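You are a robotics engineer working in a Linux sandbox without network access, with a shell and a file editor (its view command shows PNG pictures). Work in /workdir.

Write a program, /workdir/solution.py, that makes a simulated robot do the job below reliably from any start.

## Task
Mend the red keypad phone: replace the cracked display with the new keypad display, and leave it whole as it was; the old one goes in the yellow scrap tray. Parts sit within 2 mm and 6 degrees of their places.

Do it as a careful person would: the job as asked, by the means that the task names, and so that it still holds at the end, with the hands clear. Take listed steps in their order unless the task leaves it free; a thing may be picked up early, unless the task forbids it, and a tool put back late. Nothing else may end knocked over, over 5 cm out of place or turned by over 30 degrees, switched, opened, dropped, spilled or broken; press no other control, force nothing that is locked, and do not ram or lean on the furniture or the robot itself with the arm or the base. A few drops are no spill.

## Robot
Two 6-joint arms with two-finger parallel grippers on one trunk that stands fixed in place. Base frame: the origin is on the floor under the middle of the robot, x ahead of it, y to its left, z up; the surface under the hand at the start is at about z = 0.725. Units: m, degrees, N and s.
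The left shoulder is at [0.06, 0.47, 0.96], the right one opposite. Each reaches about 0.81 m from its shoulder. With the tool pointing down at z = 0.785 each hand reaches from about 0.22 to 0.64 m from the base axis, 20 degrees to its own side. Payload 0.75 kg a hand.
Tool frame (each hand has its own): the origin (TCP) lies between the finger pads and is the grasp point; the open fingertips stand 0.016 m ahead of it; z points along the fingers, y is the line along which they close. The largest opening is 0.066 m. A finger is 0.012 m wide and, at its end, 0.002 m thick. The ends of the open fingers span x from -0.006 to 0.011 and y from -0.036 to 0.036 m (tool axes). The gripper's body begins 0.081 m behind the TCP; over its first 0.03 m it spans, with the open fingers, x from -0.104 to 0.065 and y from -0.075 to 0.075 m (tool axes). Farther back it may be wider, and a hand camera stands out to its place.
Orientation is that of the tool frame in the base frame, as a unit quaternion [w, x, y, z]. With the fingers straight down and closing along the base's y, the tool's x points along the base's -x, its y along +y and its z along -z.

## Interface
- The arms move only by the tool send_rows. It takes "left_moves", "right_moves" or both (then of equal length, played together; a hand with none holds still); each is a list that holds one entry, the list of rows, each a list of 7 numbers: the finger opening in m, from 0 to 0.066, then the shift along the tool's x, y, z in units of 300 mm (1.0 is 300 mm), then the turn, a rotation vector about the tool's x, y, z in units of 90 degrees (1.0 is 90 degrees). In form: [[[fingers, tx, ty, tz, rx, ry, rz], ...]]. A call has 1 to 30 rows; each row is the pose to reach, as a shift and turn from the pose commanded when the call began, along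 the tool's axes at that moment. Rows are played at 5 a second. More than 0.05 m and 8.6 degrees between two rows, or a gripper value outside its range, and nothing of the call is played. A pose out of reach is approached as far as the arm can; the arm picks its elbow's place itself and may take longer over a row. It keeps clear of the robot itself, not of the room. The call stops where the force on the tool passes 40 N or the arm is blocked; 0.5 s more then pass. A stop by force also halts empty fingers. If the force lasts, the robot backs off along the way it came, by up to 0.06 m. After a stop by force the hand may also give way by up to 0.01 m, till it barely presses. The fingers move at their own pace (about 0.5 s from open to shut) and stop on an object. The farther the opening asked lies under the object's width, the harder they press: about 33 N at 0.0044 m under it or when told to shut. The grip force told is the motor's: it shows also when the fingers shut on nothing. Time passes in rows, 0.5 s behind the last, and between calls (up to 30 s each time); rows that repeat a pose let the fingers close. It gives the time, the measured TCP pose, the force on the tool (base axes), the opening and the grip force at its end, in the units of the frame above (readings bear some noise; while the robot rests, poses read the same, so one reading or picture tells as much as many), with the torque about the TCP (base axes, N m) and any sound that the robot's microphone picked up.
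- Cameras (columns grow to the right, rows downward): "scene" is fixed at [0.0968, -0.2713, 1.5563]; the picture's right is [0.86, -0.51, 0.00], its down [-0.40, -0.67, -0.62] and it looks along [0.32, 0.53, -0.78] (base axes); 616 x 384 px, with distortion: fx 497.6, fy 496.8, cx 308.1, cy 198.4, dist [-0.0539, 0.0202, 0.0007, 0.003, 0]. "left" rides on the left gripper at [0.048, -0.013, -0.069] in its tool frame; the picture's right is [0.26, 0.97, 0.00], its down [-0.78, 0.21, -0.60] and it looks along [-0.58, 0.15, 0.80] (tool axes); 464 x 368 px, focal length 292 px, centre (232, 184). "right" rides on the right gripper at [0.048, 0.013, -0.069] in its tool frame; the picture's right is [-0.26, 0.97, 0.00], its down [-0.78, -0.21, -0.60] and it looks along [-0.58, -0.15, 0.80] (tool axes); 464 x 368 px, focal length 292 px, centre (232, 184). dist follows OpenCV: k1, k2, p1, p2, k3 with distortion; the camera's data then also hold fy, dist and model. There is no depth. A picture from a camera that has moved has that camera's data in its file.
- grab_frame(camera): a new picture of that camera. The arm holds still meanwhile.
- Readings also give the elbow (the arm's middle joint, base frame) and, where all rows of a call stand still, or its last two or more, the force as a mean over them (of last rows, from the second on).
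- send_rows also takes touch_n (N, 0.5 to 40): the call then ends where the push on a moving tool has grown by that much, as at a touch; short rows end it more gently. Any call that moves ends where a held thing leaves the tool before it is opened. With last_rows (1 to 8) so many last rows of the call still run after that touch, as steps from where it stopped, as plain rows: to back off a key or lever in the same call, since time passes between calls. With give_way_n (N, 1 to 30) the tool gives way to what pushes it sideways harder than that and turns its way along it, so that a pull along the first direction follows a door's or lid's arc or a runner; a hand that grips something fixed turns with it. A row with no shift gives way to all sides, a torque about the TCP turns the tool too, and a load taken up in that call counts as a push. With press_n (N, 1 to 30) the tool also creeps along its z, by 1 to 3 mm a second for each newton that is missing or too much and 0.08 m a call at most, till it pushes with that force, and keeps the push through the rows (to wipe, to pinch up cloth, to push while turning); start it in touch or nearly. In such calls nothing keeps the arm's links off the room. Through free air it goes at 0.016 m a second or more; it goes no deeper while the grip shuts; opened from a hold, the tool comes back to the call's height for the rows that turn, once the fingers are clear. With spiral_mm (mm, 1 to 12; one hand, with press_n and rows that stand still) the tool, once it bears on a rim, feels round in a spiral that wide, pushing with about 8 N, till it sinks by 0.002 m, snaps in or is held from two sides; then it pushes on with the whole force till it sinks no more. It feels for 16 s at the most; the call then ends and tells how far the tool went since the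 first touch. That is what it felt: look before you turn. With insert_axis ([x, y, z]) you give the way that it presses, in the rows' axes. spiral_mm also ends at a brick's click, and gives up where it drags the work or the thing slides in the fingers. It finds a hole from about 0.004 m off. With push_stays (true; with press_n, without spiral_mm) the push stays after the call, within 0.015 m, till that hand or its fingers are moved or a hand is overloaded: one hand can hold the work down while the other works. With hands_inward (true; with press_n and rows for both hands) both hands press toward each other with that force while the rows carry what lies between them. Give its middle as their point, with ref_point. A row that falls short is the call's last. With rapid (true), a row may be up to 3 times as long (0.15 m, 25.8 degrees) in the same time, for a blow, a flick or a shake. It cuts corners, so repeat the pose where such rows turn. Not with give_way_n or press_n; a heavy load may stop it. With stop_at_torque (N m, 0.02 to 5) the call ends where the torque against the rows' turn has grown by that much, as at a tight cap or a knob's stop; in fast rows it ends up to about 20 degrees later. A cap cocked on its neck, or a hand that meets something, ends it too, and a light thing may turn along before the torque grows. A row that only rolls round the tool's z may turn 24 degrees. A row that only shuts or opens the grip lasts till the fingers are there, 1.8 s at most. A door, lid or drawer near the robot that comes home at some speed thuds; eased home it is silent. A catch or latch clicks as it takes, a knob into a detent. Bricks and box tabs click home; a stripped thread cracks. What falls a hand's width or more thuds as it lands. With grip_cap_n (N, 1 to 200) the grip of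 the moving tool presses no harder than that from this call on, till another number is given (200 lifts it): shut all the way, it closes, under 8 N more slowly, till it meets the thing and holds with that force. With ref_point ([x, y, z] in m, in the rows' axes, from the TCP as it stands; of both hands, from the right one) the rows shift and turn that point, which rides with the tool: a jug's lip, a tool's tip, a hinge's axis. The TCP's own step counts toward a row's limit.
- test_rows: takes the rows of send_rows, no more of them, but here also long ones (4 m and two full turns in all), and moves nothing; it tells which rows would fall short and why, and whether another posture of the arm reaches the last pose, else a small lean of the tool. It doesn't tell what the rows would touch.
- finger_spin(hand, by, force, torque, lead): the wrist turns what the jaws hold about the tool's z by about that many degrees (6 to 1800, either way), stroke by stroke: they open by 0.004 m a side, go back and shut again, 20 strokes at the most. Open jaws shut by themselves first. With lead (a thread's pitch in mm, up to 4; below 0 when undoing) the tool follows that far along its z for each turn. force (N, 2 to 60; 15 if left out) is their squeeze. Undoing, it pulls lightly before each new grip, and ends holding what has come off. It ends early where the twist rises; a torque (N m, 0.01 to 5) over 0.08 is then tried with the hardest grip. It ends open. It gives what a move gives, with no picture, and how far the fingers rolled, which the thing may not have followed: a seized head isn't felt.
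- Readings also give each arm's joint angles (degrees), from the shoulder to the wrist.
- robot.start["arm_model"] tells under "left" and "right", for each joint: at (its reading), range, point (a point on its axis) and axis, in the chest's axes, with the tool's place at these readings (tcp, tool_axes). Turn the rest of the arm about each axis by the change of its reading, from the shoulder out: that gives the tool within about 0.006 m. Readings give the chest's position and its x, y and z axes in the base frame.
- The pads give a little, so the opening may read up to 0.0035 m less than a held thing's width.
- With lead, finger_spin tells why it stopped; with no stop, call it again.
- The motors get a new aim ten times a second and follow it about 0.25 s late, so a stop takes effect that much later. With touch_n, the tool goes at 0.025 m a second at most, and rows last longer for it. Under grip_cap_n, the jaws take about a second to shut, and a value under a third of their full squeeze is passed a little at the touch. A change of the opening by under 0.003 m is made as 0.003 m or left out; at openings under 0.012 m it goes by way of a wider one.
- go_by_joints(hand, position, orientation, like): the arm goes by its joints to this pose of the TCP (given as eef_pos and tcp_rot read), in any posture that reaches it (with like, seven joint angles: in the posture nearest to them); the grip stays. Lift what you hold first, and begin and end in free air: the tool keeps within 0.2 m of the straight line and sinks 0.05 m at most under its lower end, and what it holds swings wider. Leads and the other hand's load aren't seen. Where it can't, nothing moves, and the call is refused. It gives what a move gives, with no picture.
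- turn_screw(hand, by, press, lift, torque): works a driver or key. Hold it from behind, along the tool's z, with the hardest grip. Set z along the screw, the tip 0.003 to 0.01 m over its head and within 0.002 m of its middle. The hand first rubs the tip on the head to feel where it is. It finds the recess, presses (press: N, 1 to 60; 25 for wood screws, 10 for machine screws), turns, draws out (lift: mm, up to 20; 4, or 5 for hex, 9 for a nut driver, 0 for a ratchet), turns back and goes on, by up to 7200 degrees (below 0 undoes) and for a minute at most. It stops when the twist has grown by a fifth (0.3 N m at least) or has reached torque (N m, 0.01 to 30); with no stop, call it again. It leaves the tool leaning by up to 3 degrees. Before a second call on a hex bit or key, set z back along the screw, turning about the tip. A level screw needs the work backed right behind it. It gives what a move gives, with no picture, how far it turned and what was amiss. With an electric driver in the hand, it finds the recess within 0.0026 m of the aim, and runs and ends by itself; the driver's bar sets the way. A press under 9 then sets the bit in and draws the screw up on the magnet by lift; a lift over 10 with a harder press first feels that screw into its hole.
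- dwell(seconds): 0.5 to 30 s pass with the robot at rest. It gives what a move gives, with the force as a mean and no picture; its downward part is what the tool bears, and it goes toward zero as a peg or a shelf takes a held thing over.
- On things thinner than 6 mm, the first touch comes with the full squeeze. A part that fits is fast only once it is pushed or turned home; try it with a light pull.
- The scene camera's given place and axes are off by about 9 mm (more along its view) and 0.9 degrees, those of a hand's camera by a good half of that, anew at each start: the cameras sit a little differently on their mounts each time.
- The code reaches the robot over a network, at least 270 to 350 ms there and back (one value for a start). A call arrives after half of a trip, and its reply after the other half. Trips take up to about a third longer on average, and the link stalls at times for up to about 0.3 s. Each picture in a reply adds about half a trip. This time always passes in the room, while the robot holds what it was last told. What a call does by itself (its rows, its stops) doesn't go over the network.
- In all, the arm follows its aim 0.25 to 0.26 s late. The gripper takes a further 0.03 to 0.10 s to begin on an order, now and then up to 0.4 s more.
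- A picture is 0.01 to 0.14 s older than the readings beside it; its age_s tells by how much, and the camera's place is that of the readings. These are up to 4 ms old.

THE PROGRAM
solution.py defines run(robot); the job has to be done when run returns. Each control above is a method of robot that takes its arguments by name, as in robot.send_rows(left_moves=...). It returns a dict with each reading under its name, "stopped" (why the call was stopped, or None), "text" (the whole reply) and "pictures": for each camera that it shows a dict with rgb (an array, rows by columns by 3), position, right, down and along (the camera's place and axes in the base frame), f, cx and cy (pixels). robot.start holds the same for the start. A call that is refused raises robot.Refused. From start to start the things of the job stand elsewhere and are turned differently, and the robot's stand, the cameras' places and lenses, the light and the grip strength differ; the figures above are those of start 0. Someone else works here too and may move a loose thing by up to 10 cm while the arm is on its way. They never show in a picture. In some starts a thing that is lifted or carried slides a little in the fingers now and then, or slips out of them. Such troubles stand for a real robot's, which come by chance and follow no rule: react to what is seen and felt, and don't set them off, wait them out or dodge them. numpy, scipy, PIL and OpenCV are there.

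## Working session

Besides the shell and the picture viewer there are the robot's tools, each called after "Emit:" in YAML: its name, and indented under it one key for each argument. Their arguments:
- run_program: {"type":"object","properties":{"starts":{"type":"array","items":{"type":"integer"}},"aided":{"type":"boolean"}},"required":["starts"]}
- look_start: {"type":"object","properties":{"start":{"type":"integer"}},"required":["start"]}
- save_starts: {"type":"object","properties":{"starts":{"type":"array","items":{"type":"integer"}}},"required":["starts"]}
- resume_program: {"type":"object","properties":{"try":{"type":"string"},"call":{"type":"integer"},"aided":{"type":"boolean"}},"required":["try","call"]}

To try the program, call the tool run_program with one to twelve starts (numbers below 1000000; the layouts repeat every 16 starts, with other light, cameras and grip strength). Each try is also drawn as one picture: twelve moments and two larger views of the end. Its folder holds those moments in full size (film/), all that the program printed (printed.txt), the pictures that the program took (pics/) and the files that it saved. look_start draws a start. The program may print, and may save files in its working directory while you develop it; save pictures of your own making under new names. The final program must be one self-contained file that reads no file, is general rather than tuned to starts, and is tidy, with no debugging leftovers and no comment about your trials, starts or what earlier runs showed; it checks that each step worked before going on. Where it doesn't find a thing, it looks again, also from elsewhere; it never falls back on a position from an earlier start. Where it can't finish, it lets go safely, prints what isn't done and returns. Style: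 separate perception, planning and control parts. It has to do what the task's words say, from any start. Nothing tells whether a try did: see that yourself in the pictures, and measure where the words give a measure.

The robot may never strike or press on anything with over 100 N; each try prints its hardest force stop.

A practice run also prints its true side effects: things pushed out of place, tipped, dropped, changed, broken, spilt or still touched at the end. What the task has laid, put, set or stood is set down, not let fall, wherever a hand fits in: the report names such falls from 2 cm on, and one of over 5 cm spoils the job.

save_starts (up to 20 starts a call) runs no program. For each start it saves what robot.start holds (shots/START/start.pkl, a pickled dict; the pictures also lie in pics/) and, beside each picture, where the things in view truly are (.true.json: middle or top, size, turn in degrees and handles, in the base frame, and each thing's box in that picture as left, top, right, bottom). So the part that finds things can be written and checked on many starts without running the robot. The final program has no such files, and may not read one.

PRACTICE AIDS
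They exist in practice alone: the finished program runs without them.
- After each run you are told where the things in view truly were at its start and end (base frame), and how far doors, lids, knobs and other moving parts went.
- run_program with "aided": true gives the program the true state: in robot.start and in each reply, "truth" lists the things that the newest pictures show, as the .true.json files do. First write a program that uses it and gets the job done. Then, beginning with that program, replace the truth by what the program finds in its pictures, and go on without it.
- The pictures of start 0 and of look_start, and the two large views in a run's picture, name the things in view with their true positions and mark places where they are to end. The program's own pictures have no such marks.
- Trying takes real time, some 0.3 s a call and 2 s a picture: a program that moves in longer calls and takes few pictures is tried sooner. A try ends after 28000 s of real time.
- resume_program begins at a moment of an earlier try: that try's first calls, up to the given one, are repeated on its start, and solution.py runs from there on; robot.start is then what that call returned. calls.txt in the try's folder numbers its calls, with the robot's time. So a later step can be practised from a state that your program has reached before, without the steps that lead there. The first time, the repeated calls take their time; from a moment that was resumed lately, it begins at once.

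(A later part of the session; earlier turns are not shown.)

```bash
cd /workdir && cat src/c_hand.py
```

```text
TABLE_HEIGHT = 727.0
TRAVEL_HEIGHT = 45.0
HOVER = 16.0
GRIP_TOLERANCE = np.array([1.5, 1.2, 0.4, 0.6, 1.0, 0.7])
RETIRED_POSTURE = np.array([20.0, 0.0, 100.0, 0.0, 80.0, 20.0])
FIRST_TOUCH, SQUEEZE = 5.0, 25.0
RESTING = (4, 4, 3, 1.5, 1.5, 4)
IN_FINGERS = np.array([3, 1.5, 3, 3, 6, 1.5])


class Hand:
    """An arm with its camera: looks at things and handles them, in the bench's frame."""

    def __init__(self, robot, name):
        self.robot, self.name = robot, name
        self.arm = Arm(robot, name)
        self.mount = inverse(View(robot.start["pictures"][name]).camera) @ self.arm.tip
        self.bearings = None
        self.at_work = self.calibrated = False
        self.held = self.pinch = self.grasp = None
        self.trim = 0.0  # how much higher to grip in the phone, as failed grips have shown

    # Looking

    def tip(self):
        return self.bearings.tip(self.arm.joints)

    def camera(self):
        return self.tip() @ inverse(self.mount)

    def snapshot(self):
        return dev_picture(self)  #DEV
        return View(self.robot.grab_frame(camera=self.name)["pictures"][self.name])

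    def picture(self, of=None):
        """A view in which the fingers, and whatever else they hold than the thing looked for, are marked as in the way."""
        view = self.snapshot()
        view.hide_fingers(self.mount, self.arm.opening)
        if self.held and self.held is not of:
            view.hidden |= view.shadow_of(apply(self.mount @ self.grasp, self.held.corners * (1.2, 1, 1)))
        return view

    def calibrate(self):
        """Finds, once, how the camera sits on the hand. Tells whether that is known."""
        if not self.calibrated:
            view = self.snapshot()
            match = find_mount(view, self.mount, self.arm.opening)
            log('   mount', to_six(inverse(self.mount) @ match.pose), '%.2f %d' % (match.share, match.seen), view.spread); dev_save(view)  #DEV
            if match.share > 0.7:
                self.mount, self.calibrated = match.pose, True
        return self.calibrated

    def find_bench(self, first):
        """The pose of the vice, which may be some centimetres from where the bearings put it, or None.

        The `first` time, the closed phone tells which way round it stands.
        """
        view, model = self.picture(), phone_edges if first else vice_edges
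        expected = inverse(self.camera())
        starts = [expected] + [m for m, _ in view.sweep(model, expected, 110, 2.0)]
        starts = [m @ turn(z=yaw) for m in starts for yaw in (0, 180)
                  if first or (inverse(expected) @ m @ turn(z=yaw))[0, 0] > 0]
        matches = [view.fit(model, m, (20, 20, 20, 5, 5, 5), (16, 10, 6, 4, 3, 3)) for m in starts]
        match = max(matches, key=lambda m: m.seen * m.share)
        log('   bench', to_six(inverse(expected) @ match.pose), '%.2f %d' % (match.share, match.seen), sorted(int(m.seen * m.share) for m in matches)); view.fit(model, match.pose, (1,) * 6, (3,)); view.fits = view.fits[-1:]; dev_save(view)  #DEV
        return self.camera() @ match.pose if match.good(0.7 if first else 0.6) and match.seen > 120 else None

    def take_bearings(self, tip):
        """Notes that the fingertips are seen to be at `tip`."""
        if not self.bearings.sightings:
            bench = level(self.arm.tip @ inverse(tip))
            self.bearings = Bearings(self.arm.kin, shift(z=TABLE_HEIGHT - bench[2, 3]) @ bench)
        self.bearings.add(self.arm.joints, tip)

    def measure(self, thing, guess, sigma, spans):
        """The pose of a thing near `guess`, or None. Over the phone the same picture corrects the bearings."""
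        view = self.picture(thing)
        bench = inverse(self.camera())
        match = find_near(view, thing, bench @ guess, sigma, spans)
        if match is None: dev_save(view); log('   ', view.name, thing.name[:7], 'NOT SEEN')  #DEV
        if match is None:
            return None
        note = '%.2f %d' % (match.share, match.seen)  #DEV
        if (np.abs(self.tip()[:2, 3]) < (70, 40)).all():
            view.hidden |= view.shadow_of(apply(match.pose, thing.corners * (1.1, 1, 1)))
            vice = view.fit(bench_edges, bench, (2, 2, 2, 0.5, 0.5, 0.5))
            if vice.share < 0.8:
                vice = view.fit(bench_edges, bench, (4, 4, 3, 1, 1, 1), start=view.scan(bench_edges, bench, (9, 9, 0), 1.0))
            note += ' / %.2f %d dpred %s' % (vice.share, vice.seen, (inverse(vice.pose) @ self.mount)[:3, 3] - self.tip()[:3, 3])  #DEV
            if vice.share < 0.6:
                dev_save(view); log('    vice', note)  #DEV
                raise Trouble("the vice is not where it was")
            if vice.good():
                self.take_bearings(inverse(vice.pose) @ self.mount)
        dev_save(view); found = self.camera() @ match.pose  #DEV
        log('   ', view.name, thing.name[:7], 'off' if in_phone(found) else 'at', to_six(inverse(thing.seat) @ found if in_phone(found) else found), note)  #DEV
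        return self.camera() @ match.pose

    def see(self, thing, guess, span=5):
        where = self.measure(thing, guess, RESTING, (span, span, 0))
        if where is None:
            raise Trouble(f"the {thing.name} is not where it was expected")
        return where

    def see_held(self):
        """Measures anew how the held part sits in the fingers, and returns its pose."""
        self.check_hold()
        axes = np.abs(self.pinch.frame[:3, :3])
        sigma = np.r_[axes @ IN_FINGERS[:3], axes @ IN_FINGERS[3:]]
        where = self.measure(self.held, self.tip() @ self.grasp, sigma, axes @ (7.1, 2.1, 4.1))
        if where is None:
            raise Trouble(f"the {self.held.name} is not seen in the fingers")
        self.grasp = inverse(self.tip()) @ where
        log('        grasp', to_six(inverse(self.grasp) @ turn(x=180)), 'op %.1f' % self.arm.opening, 'F', self.arm.force)  #DEV
        return where

    def holds(self):
        return self.held is not None and -4.5 - self.pinch.tab < self.arm.opening - self.pinch.width < 1.5

    def check_hold(self):
        if not self.holds():
            raise Trouble(f"the fingers do not hold the {self.held.name}")

    # Moving

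    def move(self, *tips, pace=20.0, free=True):
        self.arm.move([self.bearings.joints_for(tip, self.arm.joints) for tip in tips], pace, free)

    def trace(self, steps):
        """Goes through steps of a fingertip pose and a force to push with."""
        path = [self.bearings.joints_for(tip, self.arm.joints) for tip, _ in steps]
        self.arm.trace(path, [self.bearings.bench[:3, :3] @ force for _, force in steps])

    def lowest(self, tip):
        """The height of the lowest point of the fingers and of what they hold, with the fingertips at `tip`."""
        points = block(-FINGER_HALF, FINGER_HALF, self.arm.opening / 2, 0.0, 0.0)
        if self.held:
            points = np.vstack([points, apply(self.grasp, self.held.corners)])
        return apply(tip, points)[:, 2].min()

    def rise(self, height=TRAVEL_HEIGHT, pace=8.0):
        """Goes straight up till the fingers and what they hold are at a height."""
        goal = shift(z=height - self.lowest(self.tip())) @ self.tip()
        for _ in range(5):
            if self.lowest(self.tip()) > height - 3:
                return
            self.move(goal, pace=pace)
            log('        rise', gap(self.tip(), goal))  #DEV
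        raise Trouble(f"the {self.name} hand does not come up")

    def jump_over(self, tip):
        joints = self.bearings.posture_for(shift(z=40) @ tip)
        log('        JUMP', joints)  #DEV
        self.arm.jump(self.arm.kin.forward(joints), joints)

    def travel(self, tip):
        """Goes, clear of all on the mat, to a pose or to over it."""
        goal = shift(z=max(0.0, TRAVEL_HEIGHT - self.lowest(tip))) @ tip
        if abs(self.bearings.posture_for(goal)[5] - self.arm.joints[5]) > 120:
            self.rise(TRAVEL_HEIGHT + 40)
            self.jump_over(goal)
        self.rise()
        self.move(goal)
        log('        travel', gap(self.tip(), goal))  #DEV

    def settle(self, tip, tolerance, tries=6):
        """Moves till the fingertips are within `tolerance` (mm and degrees, bench axes) of a pose, or held up."""
        aim, held_up = tip, 0
        for count in range(tries):
            self.arm.approach(self.bearings.joints_for(aim, self.arm.joints))
            miss = gap(self.tip(), tip)
            log('        settle', count, miss)  #DEV
            held_up = held_up + 1 if miss[2] > 2.5 else 0
            if (np.abs(miss) < tolerance).all() or held_up == 2:
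                break
            aim = offset(aim, -np.clip(miss, -1.5, 1.5) / (count + 2))

    def go_and_look(self, tip):
        """Goes to a viewpoint, with the fingers wide open."""
        if not self.at_work:
            self.jump_over(tip)
            self.at_work = True
        self.rise()
        self.arm.fingers = WIDE_OPEN
        self.travel(tip)

    def retire(self, ahead=340.0, aside=0.8):
        """Goes up and aside, out of the other arm's way."""
        kin = self.arm.kin
        if self.at_work:
            self.rise(110.0, pace=20.0)
        tip = shift(ahead, aside * kin.shoulder[1], kin.shoulder[2] + 20) @ turn(y=180)
        self.arm.jump(tip, kin.joints_for(tip, RETIRED_POSTURE))
        self.at_work = False

    # Handling

    def hover(self, part, where, grip):
        """Brings the open fingers over a part that lies near `where`; returns its pose, at once if it lies much otherwise."""
        self.rise()
        self.arm.fingers = grip.opening
        self.travel(grip.on(where, HOVER))
        expected, where = where, self.see(part, where, 20)
        off = np.abs(gap(self.tip(), grip.on(where, HOVER)))
        if (off[:3].max() > 6 or off[3:].max() > 4) and alike(where, expected):
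            self.move(grip.on(where, HOVER), pace=10.0)
            where = self.see(part, where, 20)
        return where

    def close_in(self, part, where, grip):
        """Brings the open fingers down round a part; returns its pose."""
        self.settle(grip.on(where, part.size[2] + 2), (2, 1.8, 2, 1, 1, 1))
        where = self.see(part, where)
        trim = self.trim if near_seat(part, where) else 0.0
        for hopeless in (6, 3, 3, 3):
            self.settle(grip.on(where, trim), GRIP_TOLERANCE, tries=8)
            where = self.see(part, where)
            off = (np.abs(gap(self.tip(), grip.on(where, trim))) / GRIP_TOLERANCE).max()
            if off < 1.3 or off > hopeless:
                break
        if off > 3:
            raise Snag(f"the fingers do not get round the {part.name}")
        return where

    def take(self, part, where, grip):
        """Grips the part over which the hand hovers, and lifts it."""
        where = self.close_in(part, where, grip)
        self.held, self.pinch, self.grasp = part, grip.pinch, inverse(self.tip()) @ where
        log('        before', to_six(inverse(self.grasp) @ turn(x=180)))  #DEV
        self.squeeze()
        if not self.holds():
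            if near_seat(part, where):
                self.trim = np.clip(self.trim + 0.4 * np.sign(self.arm.opening - grip.pinch.width), -0.8, 1.2)
            raise Snag(f"the fingers shut beside the {part.name}")
        gripped = self.tip()
        self.move(shift(z=13) @ gripped, pace=3.0, free=False)
        log('        lift', gap(self.tip(), gripped), self.arm.force)  #DEV
        if gap(self.tip(), gripped)[2] < 3:
            self.let_go()
            if part.rails and near_seat(part, where) and grip.pinch is part.pinches[0]:
                self.pry(part, where, grip)
            raise Snag(f"the {part.name} does not come off")
        self.rise(self.lowest(gripped) + 13, pace=3.0)
        self.see_held()

    def squeeze(self):
        for force in (FIRST_TOUCH, SQUEEZE):
            self.arm.set_fingers(0, grip_cap_n=force)

    def pry(self, part, where, grip):
        """Loosens a wedged part: pinches one side of it against the far side of the phone's body and rolls that side up."""
        def at(side, roll):
            return (shift(part.seat[0, 3], -side * BODY_HALF, BODY_FLANK - part.foot) @ turn(x=side * roll)
                    @ shift(y=side * (BODY_HALF + part.size[1] / 2) / 2) @ grip.tip)

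        side = max((-1, 1), key=lambda side: self.arm.kin.spare_reach(self.bearings.bench @ at(side, 12)))
        self.arm.fingers = WIDE_OPEN
        for height, tolerance in ((12, 2.0), (0, (1.8, 0.8, 0.5, 1, 1, 1))):
            self.see(part, where, 10)
            self.settle(shift(z=height) @ at(side, 6), tolerance)
        self.squeeze()
        try:
            self.move(at(side, 12), pace=1.5, free=False)
        finally:
            self.arm.set_fingers(WIDE_OPEN)

    def let_go(self):
        """Opens the fingers and lifts them off the part; returns where it should lie."""
        where = self.tip() @ self.grasp
        if self.holds():
            self.arm.relax()
        self.held = None
        self.arm.set_fingers(self.pinch.width + RELEASE)
        self.rise(self.lowest(self.tip()) + HOVER, pace=5.0)
        return where

    def carry(self, place):
        """Brings the held part over a place."""
        self.travel(place @ inverse(self.grasp))
        self.see_held()

    def set_down(self, place):
        """Lowers the held part from over `place` till it rests there, and lets go."""
        tip = place @ inverse(self.grasp)
        self.settle(shift(z=10) @ tip, (2, 1.5, 2, 1, 1, 1), tries=2)
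        self.move(shift(z=3) @ tip, pace=4.0, free=False)
        for depth in (1, 3, 5, 7):
            self.move(shift(z=-depth) @ tip, pace=2.0, free=False)
            log('        down', gap(self.tip(), tip), self.arm.force)  #DEV
            if gap(self.tip(), tip)[2] > 1.5 - depth:
                break
        part, where = self.held, self.let_go()
        return shift(z=apply(where, part.corners)[:, 2].min() - where[2, 3]) @ level(where)

    def insert(self, flush):
        """Works the held part into its place in the phone, far end first, and lets go.

        It is set down tilted and short of its place, swept from side to side till that end
        drops between the walls, slid home and laid flat.
        """
        part = self.held
        short, home = -1.6 * part.slide, 0.4 * part.slide
        down, along = np.array([0.0, 0.0, -1.0]), np.array([part.slide, 0.0, 0.0])

        def at(x, y=0.0, z=0.0, pitch=part.tilt, yaw=0.0):
            rise = part.size[0] / 2 * np.sin(np.radians(pitch))
            return part.seat @ shift(x, y, z + rise) @ turn(y=pitch, z=yaw) @ inverse(self.grasp)

        self.travel(at(short, z=part.depth + 8))
        self.see_held()
        for _ in range(4):
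            self.move(at(short, z=part.depth + 8), pace=8.0)
            self.see_held()
            self.settle(at(short, z=part.depth + 3), (1.0, 1.0, 1.2, 0.5, 0.7, 0.35))
            self.see_held()
            self.trace([(at(short, z=z), down * 2 * (z < 0.1)) for z in np.linspace(part.depth + 2, 0, 6)]
                       + [(at(short, y), down * 2.5) for y in 1.8 * np.sin(np.arange(1, 13) * np.pi / 6)]
                       + [(at(x), down * 2.5 + along) for x in (short / 2, 0, home, home)])
            heights = corner_heights(part, self.see_held()) - flush
            log('      tilted', heights)  #DEV
            if heights[2:].max() < 0.6 * part.depth:
                break
        pitches = np.r_[np.linspace(part.tilt, 0, 13)[1:], np.zeros(5)]
        self.trace([(at(home, 0.5 * np.sin(i * np.pi / 2), 0.0, pitch, 0.4 * np.sin(i * np.pi / 3)), down * 4 + along)
                    for i, pitch in enumerate(pitches)])
        log('      flat', corner_heights(part, self.see_held()) - flush)  #DEV
        return self.let_go()

    def press(self, part, where, grip):
        """Pushes a part home with a fingertip on each of its sides. Tells whether it snapped."""
        corner = np.clip(grip.lean / 4, -1, 1) * FINGER_HALF * grip.tip[0, 0]
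        touch = level(where) @ shift(corner, 0, part.size[2] - part.foot) @ grip.tip
        self.arm.fingers = 2 * part.rails - FINGER_THICK
        self.move(shift(z=10) @ touch)
        self.settle(shift(z=3.5) @ touch, (1.5, 0.8, 1.5, 0.7, 1.5, 1.5))
        snaps = self.arm.snaps
        self.trace([(shift(z=z) @ touch, np.zeros(3)) for z in (2, 1, 0)])
        for force in (8, 14, 19, 24, 28):
            self.trace([(shift(z=-0.6) @ touch, np.array([0, 0, -force * share])) for share in (0.8, 1, 1)])
            log('      press', force, self.arm.force, gap(self.tip(), touch))  #DEV
            if self.arm.snaps > snaps:
                break
        self.rise(self.lowest(touch) + HOVER, pace=5.0)
        return self.arm.snaps > snaps
```

```bash
cd /workdir && cat src/b_plan.py; cat src/c_arm.py
```

```text
# ---------------------------------------------------------------- planning

class Trouble(Exception):
    """A step did not work out."""


class Snag(Trouble):
    """The fingers did not get hold of a part."""


MAT = patch(-108, 108, 230, 2)
PADS = [patch(-18, 18, 17, -95)] + [patch(x - 15, x + 15, 13, y) for x in (-50, 50) for y in (100, 185)]
GROUND = [Solid(patch(-999, 999, 999), -4.0), Solid(MAT, 0.0)] + [Solid(pad, 7.0) for pad in PADS]
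FIXTURE = [Solid(patch(-80, 80, 42), 11.5), Solid(patch(-68.5, 68.5, 17), 23.4), Solid(patch(-55.6, 55.6, BODY_HALF), 28.3)]
TRAY_INSIDE, TRAY_FLOOR = TRAY.solid.holes[0][1], 4.0
TRAY_BOTTOM = Solid(TRAY.solid.area, TRAY_FLOOR)
GRIPPER_FACE = np.array([(x, y, -97.0) for x in np.linspace(-107.4, 62, 8) for y in np.linspace(-75, 75, 7)])
STAND_FRONT, STAND_TOP = 210.0, 836.0
LEANS, LOOSE_LEANS = range(-12, 37, 3), range(-36, 49, 6)
DEEPEST_FOOT, LEAST_BITE, RELEASE = 0.3, 1.2, 7.0


def hand_pose(lean, yaw=0.0):
    """Fingers down and leaning ahead, with the camera on the far side."""
    return turn(z=yaw) @ turn(y=-lean) @ turn(x=180)


def level(m):
    return pose(None, m[:3, 3]) @ turn(z=heading(m))


def alike(a, b, most=(25, 25, 6, 8, 8, 15)):
    """Whether two poses differ by less than `most` (mm and degrees)."""
    return bool((np.abs(gap(a, b)) < most).all())


def in_phone(where):
    return bool(abs(where[0, 3]) < 60 and abs(where[1, 3]) < 30 and where[2, 3] > 20)


def near_seat(part, where):
    """Whether a part lies in or just on its place in the phone."""
    return alike(where, part.seat, (4, 3, 6, 6, 6, 8))


def in_tray(part, where, tray):
    return covers(TRAY.solid.area, apply(inverse(tray) @ where, part.corners), 1.0).all()


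def corner_heights(part, where):
    """How far the corners of a part stand above its place in the phone: the near two, then the far two."""
    return apply(inverse(part.seat) @ where, part.corners[:4])[:, 2]


def height_over_seat(part, where, flush=0.0):
    """How far a part's highest corner stands above `flush`; infinite unless the part is lined up with its place."""
    off = np.abs(to_six(inverse(part.seat) @ where))
    return (corner_heights(part, where) - flush).max() if off[:2].max() < 1.5 and off[5] < 4 else np.inf


def box_round(points, margin=0.0):
    return np.array([points[:, :2].min(0) - margin, points[:, :2].max(0) + margin])


def overlap(a, b):
    return (a[0] < b[1]).all() and (b[0] < a[1]).all()


def room_for(thing, where):
    """Boxes on the mat that a thing needs: for itself with its tab, and for the fingers that grip it."""
    length, width = thing.size[:2] / 2
    return (box_round(apply(where, block(-length - 3, length + 3, width + 3, 0, 0))),
            box_round(apply(where, block(-18, 12, width + 12, 0, 0))))


def stand_clearance(tip):
    face = apply(tip, GRIPPER_FACE)
    return np.maximum(face[:, 0] - STAND_FRONT, face[:, 2] - STAND_TOP).min()


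class Grip:
    """How a hand holds a part: `tip` is the pose of the fingertips in the part's frame; they come `play` clear of each side."""

    def __init__(self, hand, pinch, lean, yaw, foot, play):
        self.hand, self.pinch, self.lean = hand, pinch, lean
        self.tip = pinch.frame @ shift(z=foot + FINGER_HALF * abs(np.sin(np.radians(lean)))) @ hand_pose(lean, yaw)
        self.opening = min(pinch.width + 2 * play, WIDE_OPEN)

    def on(self, where, height=0.0):
        """The pose of the fingertips on a part that lies at `where`, or `height` over it on their way down."""
        tip = (level(where) if slant(where) < 2.5 else where) @ self.tip
        return shift(*(height * unit((0, 0, 1) - tip[2, 1] * tip[:3, 1]))) @ tip


class Planner:
    """Chooses hands, grips and places. All poses are in the bench's frame."""

    def __init__(self, hands, places):
        self.hands, self.places = hands, places
        self.mat = shift()
        self.snags = []  # fingertip poses in which a grip has failed
        self.note = ()  #DEV

    @staticmethod
    def strain(hand, tips):
        """A cost that grows as poses near the end of the arm's reach or the robot's stand, or need the wrist rolled round."""
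        kin, costs, sides = hand.arm.kin, [], set()
        for tip in tips:
            tip = hand.bearings.bench @ tip
            spare = kin.spare_reach(tip)
            clear = stand_clearance(tip) if spare >= 8 else -1
            if clear < 0:
                return np.inf
            swing = kin.swing(tip)
            sides.add(swing < 0)
            costs.append(max(0, 55 - spare) ** 2 / 80 + max(0, 20 - clear) ** 2 / 40 + max(0, abs(swing) - 100) / 4)
        return max(costs) + 12 * (True in sides) + 40 * (len(sides) - 1)

    @staticmethod
    def reaches(hand, tip, margin=4.0):
        """Whether a hand gets to a pose with its joints `margin` off their stops."""
        kin = hand.arm.kin
        joints = hand.bearings.posture_for(tip)
        arrives = np.abs(to_six(inverse(tip) @ hand.bearings.tip(joints))).max() < 0.1
        within = (joints > kin.range[:, 0] + margin).all() and (joints < kin.range[:, 1] - margin).all()
        return arrives and within and stand_clearance(kin.forward(joints)) > 4

    def cheapest(self, options, margin=4.0, allowed=lambda result: True):
        """Of options (cost, hand, fingertip poses, result), the result of the cheapest that is allowed and within reach."""
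        ranked = [(cost + (0 if hand.at_work else 6) + self.strain(hand, tips), hand, tips, result)
                  for cost, hand, tips, result in options]
        for cost, hand, tips, result in sorted(ranked, key=lambda option: option[0])[:2000]:
            if cost < np.inf and allowed(result) and all(self.reaches(hand, tip, margin) for tip in tips):
                self.note = ('cost %.1f' % cost, 'spare', [int(hand.arm.kin.spare_reach(hand.bearings.bench @ t)) for t in tips], 'clear', [int(stand_clearance(hand.bearings.bench @ t)) for t in tips], 'swing', [int(hand.arm.kin.swing(hand.bearings.bench @ t)) for t in tips])  #DEV
                return result
        return None

    def clearance(self, points, part, margin=1.5):
        """How high the lowest of these points stands over whatever is under it, leaving out `part`."""
        placed = [(shift(), FIXTURE), (self.mat, GROUND)] + [
            (where, [thing.solid] + [TRAY_BOTTOM] * (thing is TRAY)) for thing, where in self.places.items() if thing is not part]
        return min(solid.clearance(local, margin).min()
                   for where, solids in placed for local in [apply(inverse(where), points)] for solid in solids)

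    def grounded(self, part, where):
        """A part's pose, raised by as much as it seems to be sunk into what it lies on."""
        return shift(z=np.clip(-self.clearance(apply(where, part.corners[:4]), part, -1.5), 0, 3)) @ where

    def finger_room(self, part, where, grip, opening=None):
        """How high the open fingers stand over what lies round a part; the gripper's body must stay well clear."""
        tip = grip.on(where)
        if self.clearance(apply(tip, GRIPPER_FACE), part, 12.0) < 8:
            return -np.inf
        return self.clearance(apply(tip, finger_points(opening or grip.opening, (0, 4, 10, 20, 35, 55))), part)

    def snags_at(self, tip):
        return sum(np.linalg.norm((tip - snag)[:2, 3]) < 9 and abs(tip[:3, 1] @ snag[:3, 1]) > 0.8 for snag in self.snags)

    def grips(self, part, where):
        """The grips across a part's middle, with their costs, in which it can be taken from where it is."""
        seated, rests = near_seat(part, where), self.grounded(part, where)
        for hand, lean, yaw in itertools.product(self.hands, LEANS, (0, 180)):
            grip = Grip(hand, part.pinches[0], lean, yaw, part.foot, 9.0 if seated else 5.5)
            if self.strain(hand, [grip.on(where)]) == np.inf or self.snags_at(grip.on(where)) > (2 if seated else 0):
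                continue
            if seated or (slant(where) < 6 and self.finger_room(part, rests, grip) > -0.8):
                yield (lean - 10) ** 2 / 40, grip

    def loose_grips(self, part, where):
        """The best few grips of each kind, with their costs, for a part that leans or is hemmed in."""
        rests = self.grounded(part, where)
        for hand, pinch, yaw in itertools.product(self.hands, part.pinches, (0, 180)):
            options = []
            for lean, play in itertools.product(LOOSE_LEANS, (5.0, 3.0)):
                deepest = Grip(hand, pinch, lean, yaw, DEEPEST_FOOT, play)
                tip = deepest.on(where)
                strain = self.strain(hand, [tip])
                room = self.finger_room(part, rests, deepest) if strain < np.inf else -np.inf
                if room > -6:
                    foot = DEEPEST_FOOT + max(0.0, 0.7 - room)
                    cost = (15 * max(0.0, 3.0 - (part.flank - foot)) + max(0.0, 2.0 - room) + 8 / play + 25 * self.snags_at(tip)
                            + (lean - 10) ** 2 / 80 + 30 * abs(tip[2, 1]) + abs(pinch.frame[0, 3]) / 3)
                    options.append((cost + strain, cost, Grip(hand, pinch, lean, yaw, min(foot, part.flank - LEAST_BITE), play)))
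            for _, cost, grip in sorted(options, key=lambda option: option[0])[:8]:
                if self.reaches(hand, grip.on(where)):
                    yield cost, grip

    def free_spots(self, part, origin):
        """Free places on the mat, with their costs; that grows with the way from `origin`."""
        onto_mat = inverse(self.mat)
        rooms = [room_for(thing, onto_mat @ where) for thing, where in self.places.items()
                 if thing is not part and not in_phone(where)]
        solid = PADS + [box_round(apply(onto_mat, VICE.points))] + [body for body, _ in rooms]
        crowding, needs = part.size[0] / 9, room_for(part, shift())
        for x, y in itertools.product(range(-80, 81, 10), range(-207, 209, 5)):
            body, fingers = (box + (x, y) for box in needs)
            if (covers(MAT, body, 0.01).all() and not any(overlap(body, box) or overlap(fingers, box) for box in solid)
                    and not any(overlap(body, box) for _, box in rooms)):
                yield np.hypot(x - origin[0], y - origin[1]) / 25 + (crowding if y < 0 else 0), self.mat @ shift(x, y)

    @staticmethod
    def at_seat(part, tip):
        return [part.seat @ tip, part.seat @ turn(y=part.tilt) @ tip]

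    def parking(self, part, where):
        """A grip, and a spot on the mat: if there is one, a spot from which the part can later be taken where it has to go."""
        seated = near_seat(part, where)
        spots = list(self.free_spots(part, (0, 0) if seated else where[:2, 3]))
        onward = self.scrapping if part is OLD_DISPLAY else self.fitting

        @functools.lru_cache(None)
        def leads_on(index):
            return onward(part, spots[index][1]) is not None

        def choose(grips, back, strict):
            def allowed(result):
                grip, index = result
                room = self.finger_room(part, spots[index][1], grip, grip.pinch.width + RELEASE)
                return room > -0.5 and (not strict or leads_on(index))

            return self.cheapest(
                ((cost + far, grip.hand, [grip.on(where), spot @ grip.tip] + back * self.at_seat(part, grip.tip), (grip, index))
                 for cost, grip in grips for index, (far, spot) in enumerate(spots)), allowed=allowed)

        grips = list(self.grips(part, where))
        plan = choose(grips, seated and part is not OLD_DISPLAY, True)
        if plan is None:
            grips += self.loose_grips(part, where)
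            plan = choose(grips, False, True) or choose(grips, False, False)
        return plan and (plan[0], spots[plan[1]][1])

    def fitting(self, part, where):
        """A grip in which a part can be both taken and fitted, and its place in the phone."""
        return self.cheapest((cost, grip.hand, [grip.on(where)] + self.at_seat(part, grip.tip), (grip, part.seat))
                             for cost, grip in self.grips(part, where))

    def tray_poses(self, part, tip):
        """Poses, with their costs, in which a part held so stands on the tray's floor with the fingers clear of its rim."""
        tray = self.places[TRAY]
        fingers = apply(tip, finger_points(part.size[1] + 6, (0, 20)))
        for yaw, pitch in itertools.product(range(-180, 180, 12), (0, 8, 16)):
            turned = turn(z=yaw) @ turn(y=-pitch * np.sign(tip[0, 0]))
            low, high = box_round(apply(turned, np.vstack([part.corners, fingers])))
            margin = (TRAY_INSIDE - (high - low) / 2).min()
            lift = TRAY_FLOOR - apply(turned, part.corners)[:, 2].min()
            yield pitch / 2 + max(0, 8 - margin), tray @ shift(*(-(low + high) / 2), lift) @ turned

    def scrapping(self, part, where):
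        """A grip in which a part can be both taken and laid in the tray, and its place there."""
        return self.cheapest((cost + more, grip.hand, [grip.on(where), place @ grip.tip], (grip, place))
                             for cost, grip in self.grips(part, where) for more, place in self.tray_poses(part, grip.tip))

    def place_in_tray(self, part, hand):
        tip = inverse(hand.grasp)
        return self.cheapest(((cost, hand, [place @ tip], place) for cost, place in self.tray_poses(part, tip)), 1.5)

    def viewpoint(self, hand, point, distance):
        """A pose from which the hand's camera sees a point ahead of the fingers."""
        ahead, back = -heading(hand.bearings.bench), shift(0.47 * distance - 5, 0, -distance)
        poses = (((lean - 20) ** 2 / 60 + abs(yaw) / 8, shift(*point) @ hand_pose(lean, ahead + yaw) @ back)
                 for lean in range(5, 61, 5) for yaw in range(-60, 61, 15))
        return self.cheapest((cost, hand, [tip], tip) for cost, tip in poses)


# ----------------------------------------------------------------- control

class Arm:
    """Moves one arm in the frame of its own readings, making up for its soft joints.

    A joint hangs off its command by as much as its load makes it sag, and its friction
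    lets it follow only once the command is a further way (the slack) beyond that.
    """

    SAG = np.array([0.0, 1.15, 1.1, 4.0, 1.2, 0.0])  # degrees for each kg m
    SLACK = np.array([0.3, 0.19, 0.44, 0.17, 0.14, 0.31])  # degrees
    LOADED_SLACK = np.array([0.0, 0.56, 0.0, 0.0, 0.0, 0.0])  # degrees for each kg m
    STIFFNESS = np.array([1.0, 4.1, 3.0, 0.6, 1.6, 0.5])  # N m for each degree

    def __init__(self, robot, name):
        self.robot, self.name = robot, name
        self.kin = Kinematics(robot.start, name)
        self.fingers = WIDE_OPEN
        self.snaps = 0
        self.take_reading(robot.start)
        self.command, self.doubt = self.tip, 10.0
        self.rest()

    def rest(self):
        self.aim, self.sense = self.joints, np.zeros(6)

    def take_reading(self, reply):
        w, x, y, z = reply[self.name + "_tcp_rot"]
        tool = pose(Rotation.from_quat([x, y, z, w]).as_matrix(), np.array(reply[self.name + "_eef_pos"]) * 1000)
        self.tip = tool @ TIP
        self.joints = self.kin.joints_for(self.tip, np.array(reply[self.name + "_joint angles"])[self.kin.moving])
        self.opening = reply[self.name + "_opening"] * 1000
        self.snaps += any(line.startswith("heard") and "snap" in line for line in reply["text"].splitlines())
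        self.force = np.array(reply[self.name + "_ft_force"]); self.reply = reply  #DEV
        if extra(reply) and reply["time_s"] > 0: log('      TEXT', extra(reply))  #DEV

    def call(self, control, **arguments):
        try:
            reply = control(**arguments)
        except self.robot.Refused as refusal:
            raise Trouble(f"a move was refused ({refusal})") from refusal
        self.take_reading(reply)
        return reply

    def command_for(self, joints, sense=0.0, force=(0.0, 0.0, 0.0)):
        """The pose to command for the joints to reach these angles, each moving the way that `sense` tells."""
        loads = self.kin.loads(joints)
        slack = self.SLACK + self.LOADED_SLACK * np.abs(loads)
        push = self.kin.torques(joints, force) / self.STIFFNESS
        return self.kin.forward(joints - self.SAG * loads + sense * slack + push)

    def play(self, tips, **options):
        """Commands these poses of the fingertips, one to a row; a step too long for a row is split."""
        steps = []
        for last, tip in zip([self.command] + tips, tips):
            steps += between(last, tip, 40.0, 7.0)
        while steps:
            back = TIP @ inverse(self.command)
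            sixes = [to_six(back @ tip @ inverse(TIP)) for tip in steps[:30]]
            rows = [[self.fingers / 1000, *(six[:3] / 300).tolist(), *(six[3:] / 90).tolist()] for six in sixes]
            reply = self.call(self.robot.send_rows, **{self.name + "_moves": [rows]}, **options)
            self.command, steps = steps[len(rows) - 1], steps[len(rows):]
            if not self.check(reply):
                return False
        return True

    def check(self, reply):
        """Whether a move went its whole way. Only a thing that is let go of may end it early."""
        if not reply["stopped"] and "out of reach" not in reply["text"]:
            return True
        self.command, self.doubt = self.command_for(self.joints), 10.0
        self.rest()
        if self.fingers > 0 and "left the tool" in reply["text"]:
            return False
        raise Trouble(f"a move ended early ({reply['stopped'] or 'out of reach'})")

    def set_fingers(self, opening, **options):
        self.fingers = min(float(opening), WIDE_OPEN)
        self.play([self.command] * 3, **options)

    def relax(self):
        """Takes off whatever the arm pushes with."""
        self.play([self.command_for(self.joints)] * 2)
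        self.rest()

    def jump(self, tip, like):
        """Goes through free air by the joints, into the posture nearest to `like`."""
        tool = tip @ inverse(TIP)
        x, y, z, w = Rotation.from_matrix(tool[:3, :3]).as_quat().tolist()
        reply = self.call(self.robot.go_by_joints, hand=self.name, position=(tool[:3, 3] / 1000).tolist(),
                          orientation=[w, x, y, z], like=np.insert(like, 2, 0.0).tolist())
        self.command, self.doubt = tip, 0.1
        self.rest()
        self.check(reply)

    def move(self, goals, pace, free):
        """Goes in straight lines through sets of joint angles and ends with every joint in the middle of its slack.

        What a move that ends in free air misses by tells how far the commanded pose is mistaken.
        """
        last, tips = self.joints, []
        for goal in goals:
            for step in between(self.kin.forward(last), self.kin.forward(goal), pace, 4.5):
                joints = self.kin.joints_for(step, last)
                tips.append(self.command_for(joints, np.clip((joints - last) / 0.04, -1, 1)))
                last = joints
            tips.append(tips[-1])
        whole = self.play(tips + [self.command_for(last)])
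        self.rest()
        if free and whole:
            miss = to_six(inverse(self.kin.forward(last)) @ self.tip)
            gain, most = self.doubt / (1 + self.doubt), 2 * (1 + self.doubt)
            self.command = self.command @ to_pose(gain * np.clip(miss, -most, most))
            self.doubt = gain + 0.02

    def approach(self, joints):
        """Comes to joint angles anew from behind and above, since a joint that hardly moves ends anywhere in its slack.

        The way back in is gone by the joints, which is more exact than rows are.
        """
        tip = self.kin.forward(joints)
        outward = unit(apply(tip, self.kin.wrist) - self.kin.shoulder)
        self.move([self.kin.joints_for(shift(*((0, 0, 3) - 2.5 * outward)) @ tip, joints)], 8.0, True)
        for sense in (np.clip((joints - self.joints) / 0.04, -1, 1), 0.0):
            self.jump(self.command_for(joints, sense), joints)

    def trace(self, path, forces):
        """Goes through a path of joint angles while it pushes with the given forces (N, base axes)."""
        tips = []
        for joints, force in zip(path, forces):
            self.sense = np.clip(self.sense + (joints - self.aim) / 0.04, -1, 1)
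            self.aim = joints
            tips.append(self.command_for(joints, self.sense, force))
        self.play(tips)
```

```bash
cd /workdir && cat src/a_geom.py src/b_see.py
```

```text
import functools
import itertools

import cv2
import numpy as np
from scipy.spatial.transform import Rotation


# ---------------------------------------------------------------- geometry

def pose(rotation=None, position=(0.0, 0.0, 0.0)):
    m = np.eye(4)
    if rotation is not None:
        m[:3, :3] = rotation
    m[:3, 3] = position
    return m


def shift(x=0.0, y=0.0, z=0.0):
    return pose(None, (x, y, z))


def rotation_of(vector):
    return cv2.Rodrigues(np.array(vector, float))[0]


def vector_of(rotation):
    return Rotation.from_matrix(rotation).as_rotvec()


def turn(x=0.0, y=0.0, z=0.0):
    """A pure turn, given as a rotation vector in degrees."""
    return pose(rotation_of(np.radians([x, y, z])))


def inverse(m):
    return pose(m[:3, :3].T, -m[:3, :3].T @ m[:3, 3])


def to_pose(six):
    """Shift (mm) and rotation vector (degrees) as a pose."""
    return pose(rotation_of(np.radians(six[3:])), six[:3])


def to_six(m):
    return np.r_[m[:3, 3], np.degrees(vector_of(m[:3, :3]))]


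def gap(a, b):
    """How far pose `a` is shifted (mm) and turned (degrees) from `b`, along the axes in which both are given."""
    return np.r_[a[:3, 3] - b[:3, 3], np.degrees(vector_of(a[:3, :3] @ b[:3, :3].T))]


def offset(m, six):
    """The pose whose gap from `m` is `six`."""
    return pose(rotation_of(np.radians(six[3:])) @ m[:3, :3], m[:3, 3] + six[:3])


def between(a, b, most_shift, most_turn):
    """Poses in even steps from after `a` up to `b`."""
    way = to_six(inverse(a) @ b)
    count = int(max(np.linalg.norm(way[:3]) / most_shift, np.linalg.norm(way[3:]) / most_turn)) + 1
    return [a @ to_pose(way * (k + 1) / count) for k in range(count)]


def apply(m, points):
    return np.asarray(points, float) @ m[:3, :3].T + m[:3, 3]


def square_up(matrix):
    u, _, vt = np.linalg.svd(matrix)
    return u @ vt


def unit(v):
    return v / (np.linalg.norm(v, axis=-1, keepdims=True) + 1e-12)


def heading(m):
    return np.degrees(np.arctan2(m[1, 0], m[0, 0]))


def slant(m):
    return np.degrees(np.arccos(np.clip(m[2, 2], -1, 1)))


def least_squares(residuals, x, rounds=6):
    x = np.array(x, float)
    for _ in range(rounds):
        r = residuals(x)
        jac = np.array([(residuals(x + 1e-4 * e) - r) / 1e-4 for e in np.eye(len(x))]).T
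        step = np.linalg.lstsq(jac, -r, rcond=None)[0]
        x += step
        if np.abs(step).max() < 1e-3:
            break
    return x


TIP = shift(3.4, 0.0, 16.0)
FINGER_HALF, FINGER_THICK, WIDE_OPEN = 4.86, 2.25, 66.0


class Kinematics:
    """Pose of the point between the fingertips for six joint angles (degrees), and back."""

    def __init__(self, start, hand):
        model = start["arm_model"][hand]
        self.moving = [i for i, axis in enumerate(model["axis"]) if np.linalg.norm(axis) > 0.5]
        chest = np.array(start["chest position"])
        self.rest = np.array(model["at"])[self.moving]
        self.range = np.array(model["range"])[self.moving]
        self.points = (np.array(model["point"])[self.moving] + chest) * 1000
        self.axes = unit(np.array(model["axis"])[self.moving])
        self.tip = pose(square_up(np.array(model["tool_axes"]).T), (model["tcp"] + chest) * 1000) @ TIP
        self.shoulder = self.points[1]
        self.wrist = apply(inverse(self.tip), self.points[4])
        self.span = np.linalg.norm(self.points[2] - self.shoulder) + np.linalg.norm(self.points[4] - self.points[2])

    def chain(self, joints):
        """The fingertips' pose, and each joint's axis and a point on it."""
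        m, axes, points = np.eye(4), [], []
        for axis, point, angle in zip(self.axes, self.points, np.radians(joints - self.rest)):
            axes.append(m[:3, :3] @ axis)
            points.append(apply(m, point))
            r = rotation_of(axis * angle)
            m = m @ pose(r, point - r @ point)
        return m @ self.tip, np.array(axes), np.array(points)

    def forward(self, joints):
        return self.chain(joints)[0]

    def joints_for(self, target, near):
        joints = np.array(near, float)
        for _ in range(60):
            m, axes, points = self.chain(joints)
            miss = gap(target, m)
            if np.abs(miss).max() < 1e-4:
                break
            jac = np.vstack([np.radians(np.cross(axes, m[:3, 3] - points)).T, axes.T])
            step = np.linalg.solve(jac.T @ jac + 1e-4 * np.eye(6), jac.T @ miss)
            joints += step * min(1.0, 12.0 / np.abs(step).max())
        return joints

    def torques(self, joints, force):
        """The joints' torques (N m) for a force (N) at the fingertips."""
        tip, axes, points = self.chain(joints)
        return (axes * np.cross(tip[:3, 3] - points, force)).sum(1) / 1000

    def loads(self, joints):
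        """How much of the arm's own weight (kg m) each joint bears."""
        tip, axes, points = self.chain(joints)
        masses = ((0.7, points[2], 2), (0.8, points[4], 4), (1.0, apply(tip, (0, 0, -130)), 6))
        return sum((np.arange(6) < borne_by) * (axes * np.cross(place - points, (0, 0, -mass))).sum(1)
                   for mass, place, borne_by in masses) / 1000

    def spare_reach(self, target):
        return self.span - np.linalg.norm(apply(target, self.wrist) - self.shoulder)

    def swing(self, target):
        """How far (degrees) the camera's side of the hand is turned outward from pointing away from the shoulder."""
        away = target[:2, 3] - self.shoulder[:2]
        outward = np.sign(self.shoulder[1]) * (away[0] * target[1, 0] - away[1] * target[0, 0])
        return np.degrees(np.arctan2(outward, away @ target[:2, 0]))


# -------------------------------------------------------------- perception

BRIGHT = np.array([1.0, 1.0, 1.0]) / 3
RED = np.array([1.0, -0.5, -0.5])
GREEN = np.array([-0.5, 1.0, -0.5])
YELLOW = np.array([0.6, 0.2, -0.8])
BLUE_ON_GREEN = np.array([0.0, -1.0, 1.0])
STEEL = np.array([1.1, -0.425, -0.425])
STEEL_ON_BLUE = np.array([1.0, 0.0, -1.0])
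ANY = np.zeros(3)


def contrast(step, tint):
    """How much a step in colour rises along `tint`; for the tint ANY, its size."""
    return np.where(tint.any(-1), (step * tint).sum(-1), 0.5 * np.linalg.norm(step, axis=-1))


class Edges:
    """Sample points of a thing's edges. Across each, toward the inside, the colour rises along `tint`."""

    def __init__(self, points, along, outward, tint):
        self.points = np.array(points, float)
        self.along, self.outward, self.tint = (
            np.array(np.broadcast_to(a, self.points.shape), float) for a in (along, outward, tint))

    def __add__(self, other):
        return Edges(*(np.vstack([a, b]) for a, b in zip(self.fields(), other.fields())))

    def fields(self):
        return self.points, self.along, self.outward, self.tint

    def where(self, keep):
        return Edges(*(a[keep] for a in self.fields()))

    def untinted(self):
        return Edges(self.points, self.along, self.outward, ANY)

    def moved(self, m):
        r = m[:3, :3].T
        return Edges(apply(m, self.points), self.along @ r, self.outward @ r, self.tint)

    def faces(self, eye):
        return ((eye - self.points) * self.outward).sum(1) > 0

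    def silhouette(self, eye, bottom):
        """The outline of an upright prism with this top: walls that face the eye show their foot."""
        points = self.points.copy()
        points[self.faces(eye), 2] = bottom
        return Edges(points, self.along, self.outward, self.tint)

    def not_behind(self, eye, low, high):
        """The edges that a box from `low` to `high` leaves in sight."""
        a, b = ((np.array(corner) - self.points) / (eye - self.points + 1e-9) for corner in (low, high))
        return self.where(np.maximum(np.minimum(a, b).max(1), 0) > np.maximum(a, b).min(1))


def rectangle(x0, x1, half_width, z, tint, y=0.0, radius=1.5, spacing=1.3, sides=(0, 1, 2, 3)):
    """Edges of a level rectangle with round corners; its sides are numbered left, near, right, far."""
    corners = np.array([(x1 - radius, half_width - radius), (x0 + radius, half_width - radius),
                        (x0 + radius, radius - half_width), (x1 - radius, radius - half_width)]) + (0, y)
    points, angles = [], []
    for k in sides:
        side = corners[(k + 1) % 4] - corners[k]
        arc = int(radius * np.pi / 2 / spacing) if radius > 2 else 0
        count = max(2, int(np.linalg.norm(side) / spacing))
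        points += [corners[k]] * arc + [corners[k] + side * (i + 0.5) / count for i in range(count)]
        angles += [k + (i + 0.5) / arc for i in range(arc)] + [k + 1] * count
    angles = np.array(angles) * np.pi / 2
    outward = np.c_[np.cos(angles), np.sin(angles), np.zeros(len(angles))]
    return Edges(np.c_[points, np.full(len(points), z)] + radius * outward, np.cross((0, 0, 1), outward), outward, tint)


def block(x0, x1, half_width, z0, z1):
    return np.array([(x, y, z) for z in (z0, z1) for x in (x0, x1) for y in (-half_width, half_width)], float)


def finger_edges(opening):
    edges = None
    back = np.linspace(2, 34, 24)[:, None]
    for side in (-1, 1):
        y = side * (opening / 2 - 0.1)
        far, near = np.array([-0.357, side * 0.1, -1]), np.array([0.207, side * 0.427, -1])
        end = np.linspace(-3.4, 3.4, 10)[:, None] * (1, 0, 0) + (0, y, 0)
        finger = (Edges(end, (1, 0, 0), (0, 0, 1), -BRIGHT)
                  + Edges((-FINGER_HALF, y, 0) + back * far, far, (-1, 0, 0), -BRIGHT)
                  + Edges((FINGER_HALF, y + side * FINGER_THICK, 0) + back * near, near, (1, 0, 0), -BRIGHT))
        edges = finger if edges is None else edges + finger
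    return edges


def finger_points(opening, lengths, sides=(-1, 1)):
    """Points round the fingers, at these lengths behind their ends."""
    return np.array([(x + slope * t, side * (opening / 2 + depth + flare * t), -t)
                     for side in sides for t in lengths for x, slope in ((-FINGER_HALF, -0.36), (0, 0), (FINGER_HALF, 0.21))
                     for depth, flare in ((0, 0.1), (FINGER_THICK, 0.43))])


class Match:
    """A fitted pose (thing to camera), and how much of the thing's outline bears it out."""

    def __init__(self, found, seen, share, whole):
        self.pose, self.seen, self.share, self.whole = found, seen, share, whole

    def good(self, least=0.6):
        return self.seen >= 50 and self.share >= least


class View:
    """One picture."""

    def __init__(self, picture):
        self.image = cv2.GaussianBlur(picture["rgb"].astype(np.float32), (0, 0), 0.7)
        self.focal = picture["f"]
        self.centre = np.array([picture["cx"], picture["cy"]]) - 0.5
        self.barrel = picture["dist"][0] if "dist" in picture else 0.0
        self.camera = pose(square_up(np.array([picture["right"], picture["down"], picture["along"]]).T),
                           np.array(picture["position"]) * 1000)
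        self.hidden = np.ones(self.image.shape[:2], np.uint8)
        self.hidden[3:-3, 3:-3] = 0

    def project(self, points):
        flat = points[..., :2] / np.maximum(points[..., 2:], 1.0)
        return flat * (1 + self.barrel * np.minimum((flat ** 2).sum(-1, keepdims=True), 1)) * self.focal + self.centre

    @staticmethod
    def sample(image, pixels, kind=cv2.INTER_LINEAR):
        grid = np.clip(pixels.reshape(len(pixels), -1, 2), -9, 9999).astype(np.float32)
        values = cv2.remap(image, grid, None, kind, borderMode=cv2.BORDER_REPLICATE)
        return values.reshape(pixels.shape[:-1] + image.shape[2:])

    def shadow_of(self, points, margin=3):
        mask = np.zeros_like(self.hidden)
        hull = cv2.convexHull(np.clip(self.project(points), -4000, 4000).round().astype(np.int32))
        cv2.fillConvexPoly(mask, hull, 1)
        return cv2.dilate(mask, np.ones((2 * margin + 1, 2 * margin + 1)))

    def hide_fingers(self, mount, opening):
        for side in (-1, 1):
            self.hidden |= self.shadow_of(apply(mount, finger_points(opening, (0, 55), [side])))

    def normals(self, edges):
        """Pixels of edges given in the camera's frame, and their outward normals in the picture."""
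        pixels = self.project(edges.points)
        along = unit(self.project(edges.points + 0.1 * edges.along) - pixels)
        normals = along[:, ::-1] * (1, -1)
        outward = self.project(edges.points + 0.1 * edges.outward) - pixels
        return pixels, normals * np.where((normals * outward).sum(1) < 0, -1, 1)[:, None]

    def search(self, edges, reach, weakest=5.0):
        """For each edge point: where the picture's edge lies, if one is found within `reach` pixels."""
        pixels, normals = self.normals(edges)
        spots = np.arange(-reach - 1, reach + 1.01, 0.25)
        lines = pixels[:, None] + spots[:, None] * normals[:, None]
        profile = self.sample(self.image, lines)
        blocked = self.sample(self.hidden, lines[:, 4:-4], cv2.INTER_NEAREST) > 0
        spots, drop = spots[4:-4], np.where(blocked, 0, contrast(profile[:, :-8] - profile[:, 8:], edges.tint[:, None]))
        best = (drop * (1 - 0.4 * (spots / reach) ** 2)).argmax(1)
        peak = drop[np.arange(len(drop)), best]
        weight = np.clip(drop - 0.7 * peak[:, None], 0, None) * (np.abs(spots - spots[best][:, None]) < 2)
        offset = (weight * spots).sum(1) / (weight.sum(1) + 1e-9)
        middle = len(spots) // 2
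        seen = ~blocked[:, max(middle - 6, 0):middle + 7].any(1)
        found = seen & (peak > weakest) & (best > 0) & (best < len(spots) - 1)
        return pixels + offset[:, None] * normals, normals, seen, found

    def fit(self, model, guess, sigma, reaches=(8, 5, 3, 3), start=None):
        """Fits the edges model(eye). `sigma` tells how far (mm, degrees, in the thing's axes) `guess` may be off."""
        m = guess if start is None else start
        prior = np.diag(1 / np.array(sigma, float) ** 2)
        for reach in reaches:
            edges = model(inverse(m)[:3, 3])
            targets, normals, seen, found = self.search(edges.moved(m), reach)
            scale = max(0.45, reach / 6)
            for _ in range(5):
                points = apply(m, edges.points)
                miss = ((self.project(points) - targets) * normals).sum(1)
                depth = np.maximum(points[:, 2:], 1.0)
                slope = np.c_[normals, -(normals * points[:, :2] / depth).sum(1)] * self.focal / depth @ m[:3, :3]
                jac = np.c_[slope, np.radians(np.cross(edges.points, slope))]
                weight = found / (1 + (miss / scale) ** 2) / (3 * scale) ** 2
                info = jac.T @ (jac * weight[:, None]) + prior
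                m = m @ to_pose(-np.linalg.solve(info, jac.T @ (weight * miss) + prior @ to_six(inverse(guess) @ m)))
        good = ((found & (np.abs(miss) < 1.0)) * np.where(edges.tint.any(1), 1.0, 0.85)).sum()
        self.fits = getattr(self, "fits", []) + [(edges, m, seen, found, miss)]  #DEV
        self.spread = np.sqrt(np.diag(np.linalg.inv(info)))  #DEV
        return Match(m, good, good / max(seen.sum(), 1), good / len(seen))

    def scan(self, model, guess, spans, spacing, width=2.0):
        """The shift of `guess` (along the thing's axes) at which its edges stand out best, to about `width` pixels."""
        axes = [np.arange(-int(s / spacing), int(s / spacing) + 1) * spacing for s in spans]
        shifts = np.stack(np.meshgrid(*axes, indexing="ij"), -1).reshape(-1, 3)
        edges = model(inverse(guess)[:3, 3]).moved(guess)
        image = cv2.GaussianBlur(self.image, (0, 0), width * 0.7)
        step = width * self.normals(edges)[1]
        pixels = self.project(edges.points + (shifts @ guess[:3, :3].T)[:, None])
        drop = contrast(self.sample(image, pixels - step) - self.sample(image, pixels + step), edges.tint)
        scores = (np.tanh(drop / 25) * (self.sample(self.hidden, pixels, cv2.INTER_NEAREST) == 0)).mean(1)
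        return guess @ shift(*shifts[scores.argmax()])

    def sweep(self, model, frame, span, cell, count=4):
        """Likely poses, with their scores, of a thing that lies turned any way within `span` of the origin of `frame`."""
        size, border = 2 * int(span / cell) + 1, int(100 / cell)
        axis = (np.arange(size + 2 * border) - size // 2 - border) * cell
        grid = np.stack(np.meshgrid(axis, axis, [0.0], indexing="ij"), -1)[:, :, 0]
        blurred = cv2.GaussianBlur(self.image, (0, 0), 0.5 * cell * self.focal / np.linalg.norm(frame[:3, 3]))
        blurred[self.hidden > 0] = np.nan

        @functools.lru_cache(None)
        def plan(z, tint):
            colours = self.sample(blurred, self.project(apply(frame, grid + (0, 0, z))))
            return colours @ np.float32(tint) / 20 if any(tint) else colours / 60

        def beside(point, tint):
            i, j = np.round(point[:2] / cell).astype(int) + border
            return plan(2 * round(point[2] / 2), tuple(tint))[i:i + size, j:j + size]

        yaws = np.arange(0, 360, 6)
        scores = np.zeros((len(yaws), size, size), np.float32)
        for score, yaw in zip(scores, yaws):
            edges = model(inverse(frame @ turn(z=yaw))[:3, 3]).moved(turn(z=yaw))
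            edges = edges.where(np.linspace(0, len(edges.points) - 1, 70).astype(int))
            for point, out, tint in zip(edges.points, 1.2 * cell * edges.outward, edges.tint):
                drop = beside(point - out, tint) - beside(point + out, tint)
                drop = drop if tint.any() else np.linalg.norm(drop, axis=2)
                score += np.where(np.isnan(drop), 0, np.clip(drop, -1, 1)) / 70
        likely = []
        for _ in range(count):
            k, i, j = np.unravel_index(scores.argmax(), scores.shape)
            likely.append((frame @ shift(axis[i + border], axis[j + border]) @ turn(z=yaws[k]), scores[k, i, j]))
            scores[np.arange(k - 5, k + 6) % len(yaws), max(i - 5, 0):i + 6, max(j - 5, 0):j + 6] = -1
        return likely


def find_mount(view, nominal, opening):
    """Pose of the fingertips in the camera's frame, from the fingers' own outline."""
    edges = finger_edges(opening)
    start = view.scan(lambda eye: edges, nominal, (14, 12, 16), 1.5, 3.0)
    return view.fit(lambda eye: edges, nominal, (6, 6, 8, 0.4, 0.4, 0.4), (10, 6, 4, 3, 3), start=start)


class Bearings:
    """Where the fingertips truly are on the bench (origin: on the mat under the phone's middle).

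    The joints read wrong by nearly constant angles. These and the bench's place are fitted
    to all sightings of the vice; what the last sighting leaves over is carried along.
    """

    def __init__(self, kin, bench):
        self.kin, self.first = kin, bench
        self.values = np.zeros(12)
        self.bench = bench
        self.sightings = []

    def add(self, joints, tip):
        self.sightings = [s for s in self.sightings if np.abs(s[0] - joints).max() > 3][-14:] + [(joints, tip)]
        loose = np.array([1.2, 1.0, 1.0, 1.0, 3.0, 3.0, 20, 20, 6, 0.4, 0.4, 4])

        def residuals(x):
            into = inverse(self.first @ to_pose(x[6:]))
            misses = [to_six(inverse(t) @ into @ self.kin.forward(q + x[:6])) / (0.8, 0.8, 0.8, 0.2, 0.2, 0.2)
                      for q, t in self.sightings]
            return np.r_[np.concatenate(misses), x / loose]

        self.values = least_squares(residuals, self.values, 3)
        self.bench = self.kin.forward(joints + self.values[:6]) @ inverse(tip)

    def follow(self, moved):
        """Takes the bench's frame along with a vice that has moved."""
        self.first, self.bench = self.first @ to_pose(self.values[6:]) @ moved, self.bench @ moved
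        self.values[6:] = 0
        self.sightings = [(joints, inverse(moved) @ tip) for joints, tip in self.sightings]

    def tip(self, joints):
        return inverse(self.bench) @ self.kin.forward(joints + self.values[:6])

    def joints_for(self, tip, near):
        return self.kin.joints_for(self.bench @ tip, near + self.values[:6]) - self.values[:6]

    def posture_for(self, tip):
        """The joint angles for a pose, with the elbow up and the wrist rolled whichever way its stops allow."""
        swing = self.kin.swing(self.bench @ tip)
        return self.joints_for(tip, np.array([45.0, 20.0, 80.0, 0.0, 50.0, swing - np.copysign(180, swing)]))
```

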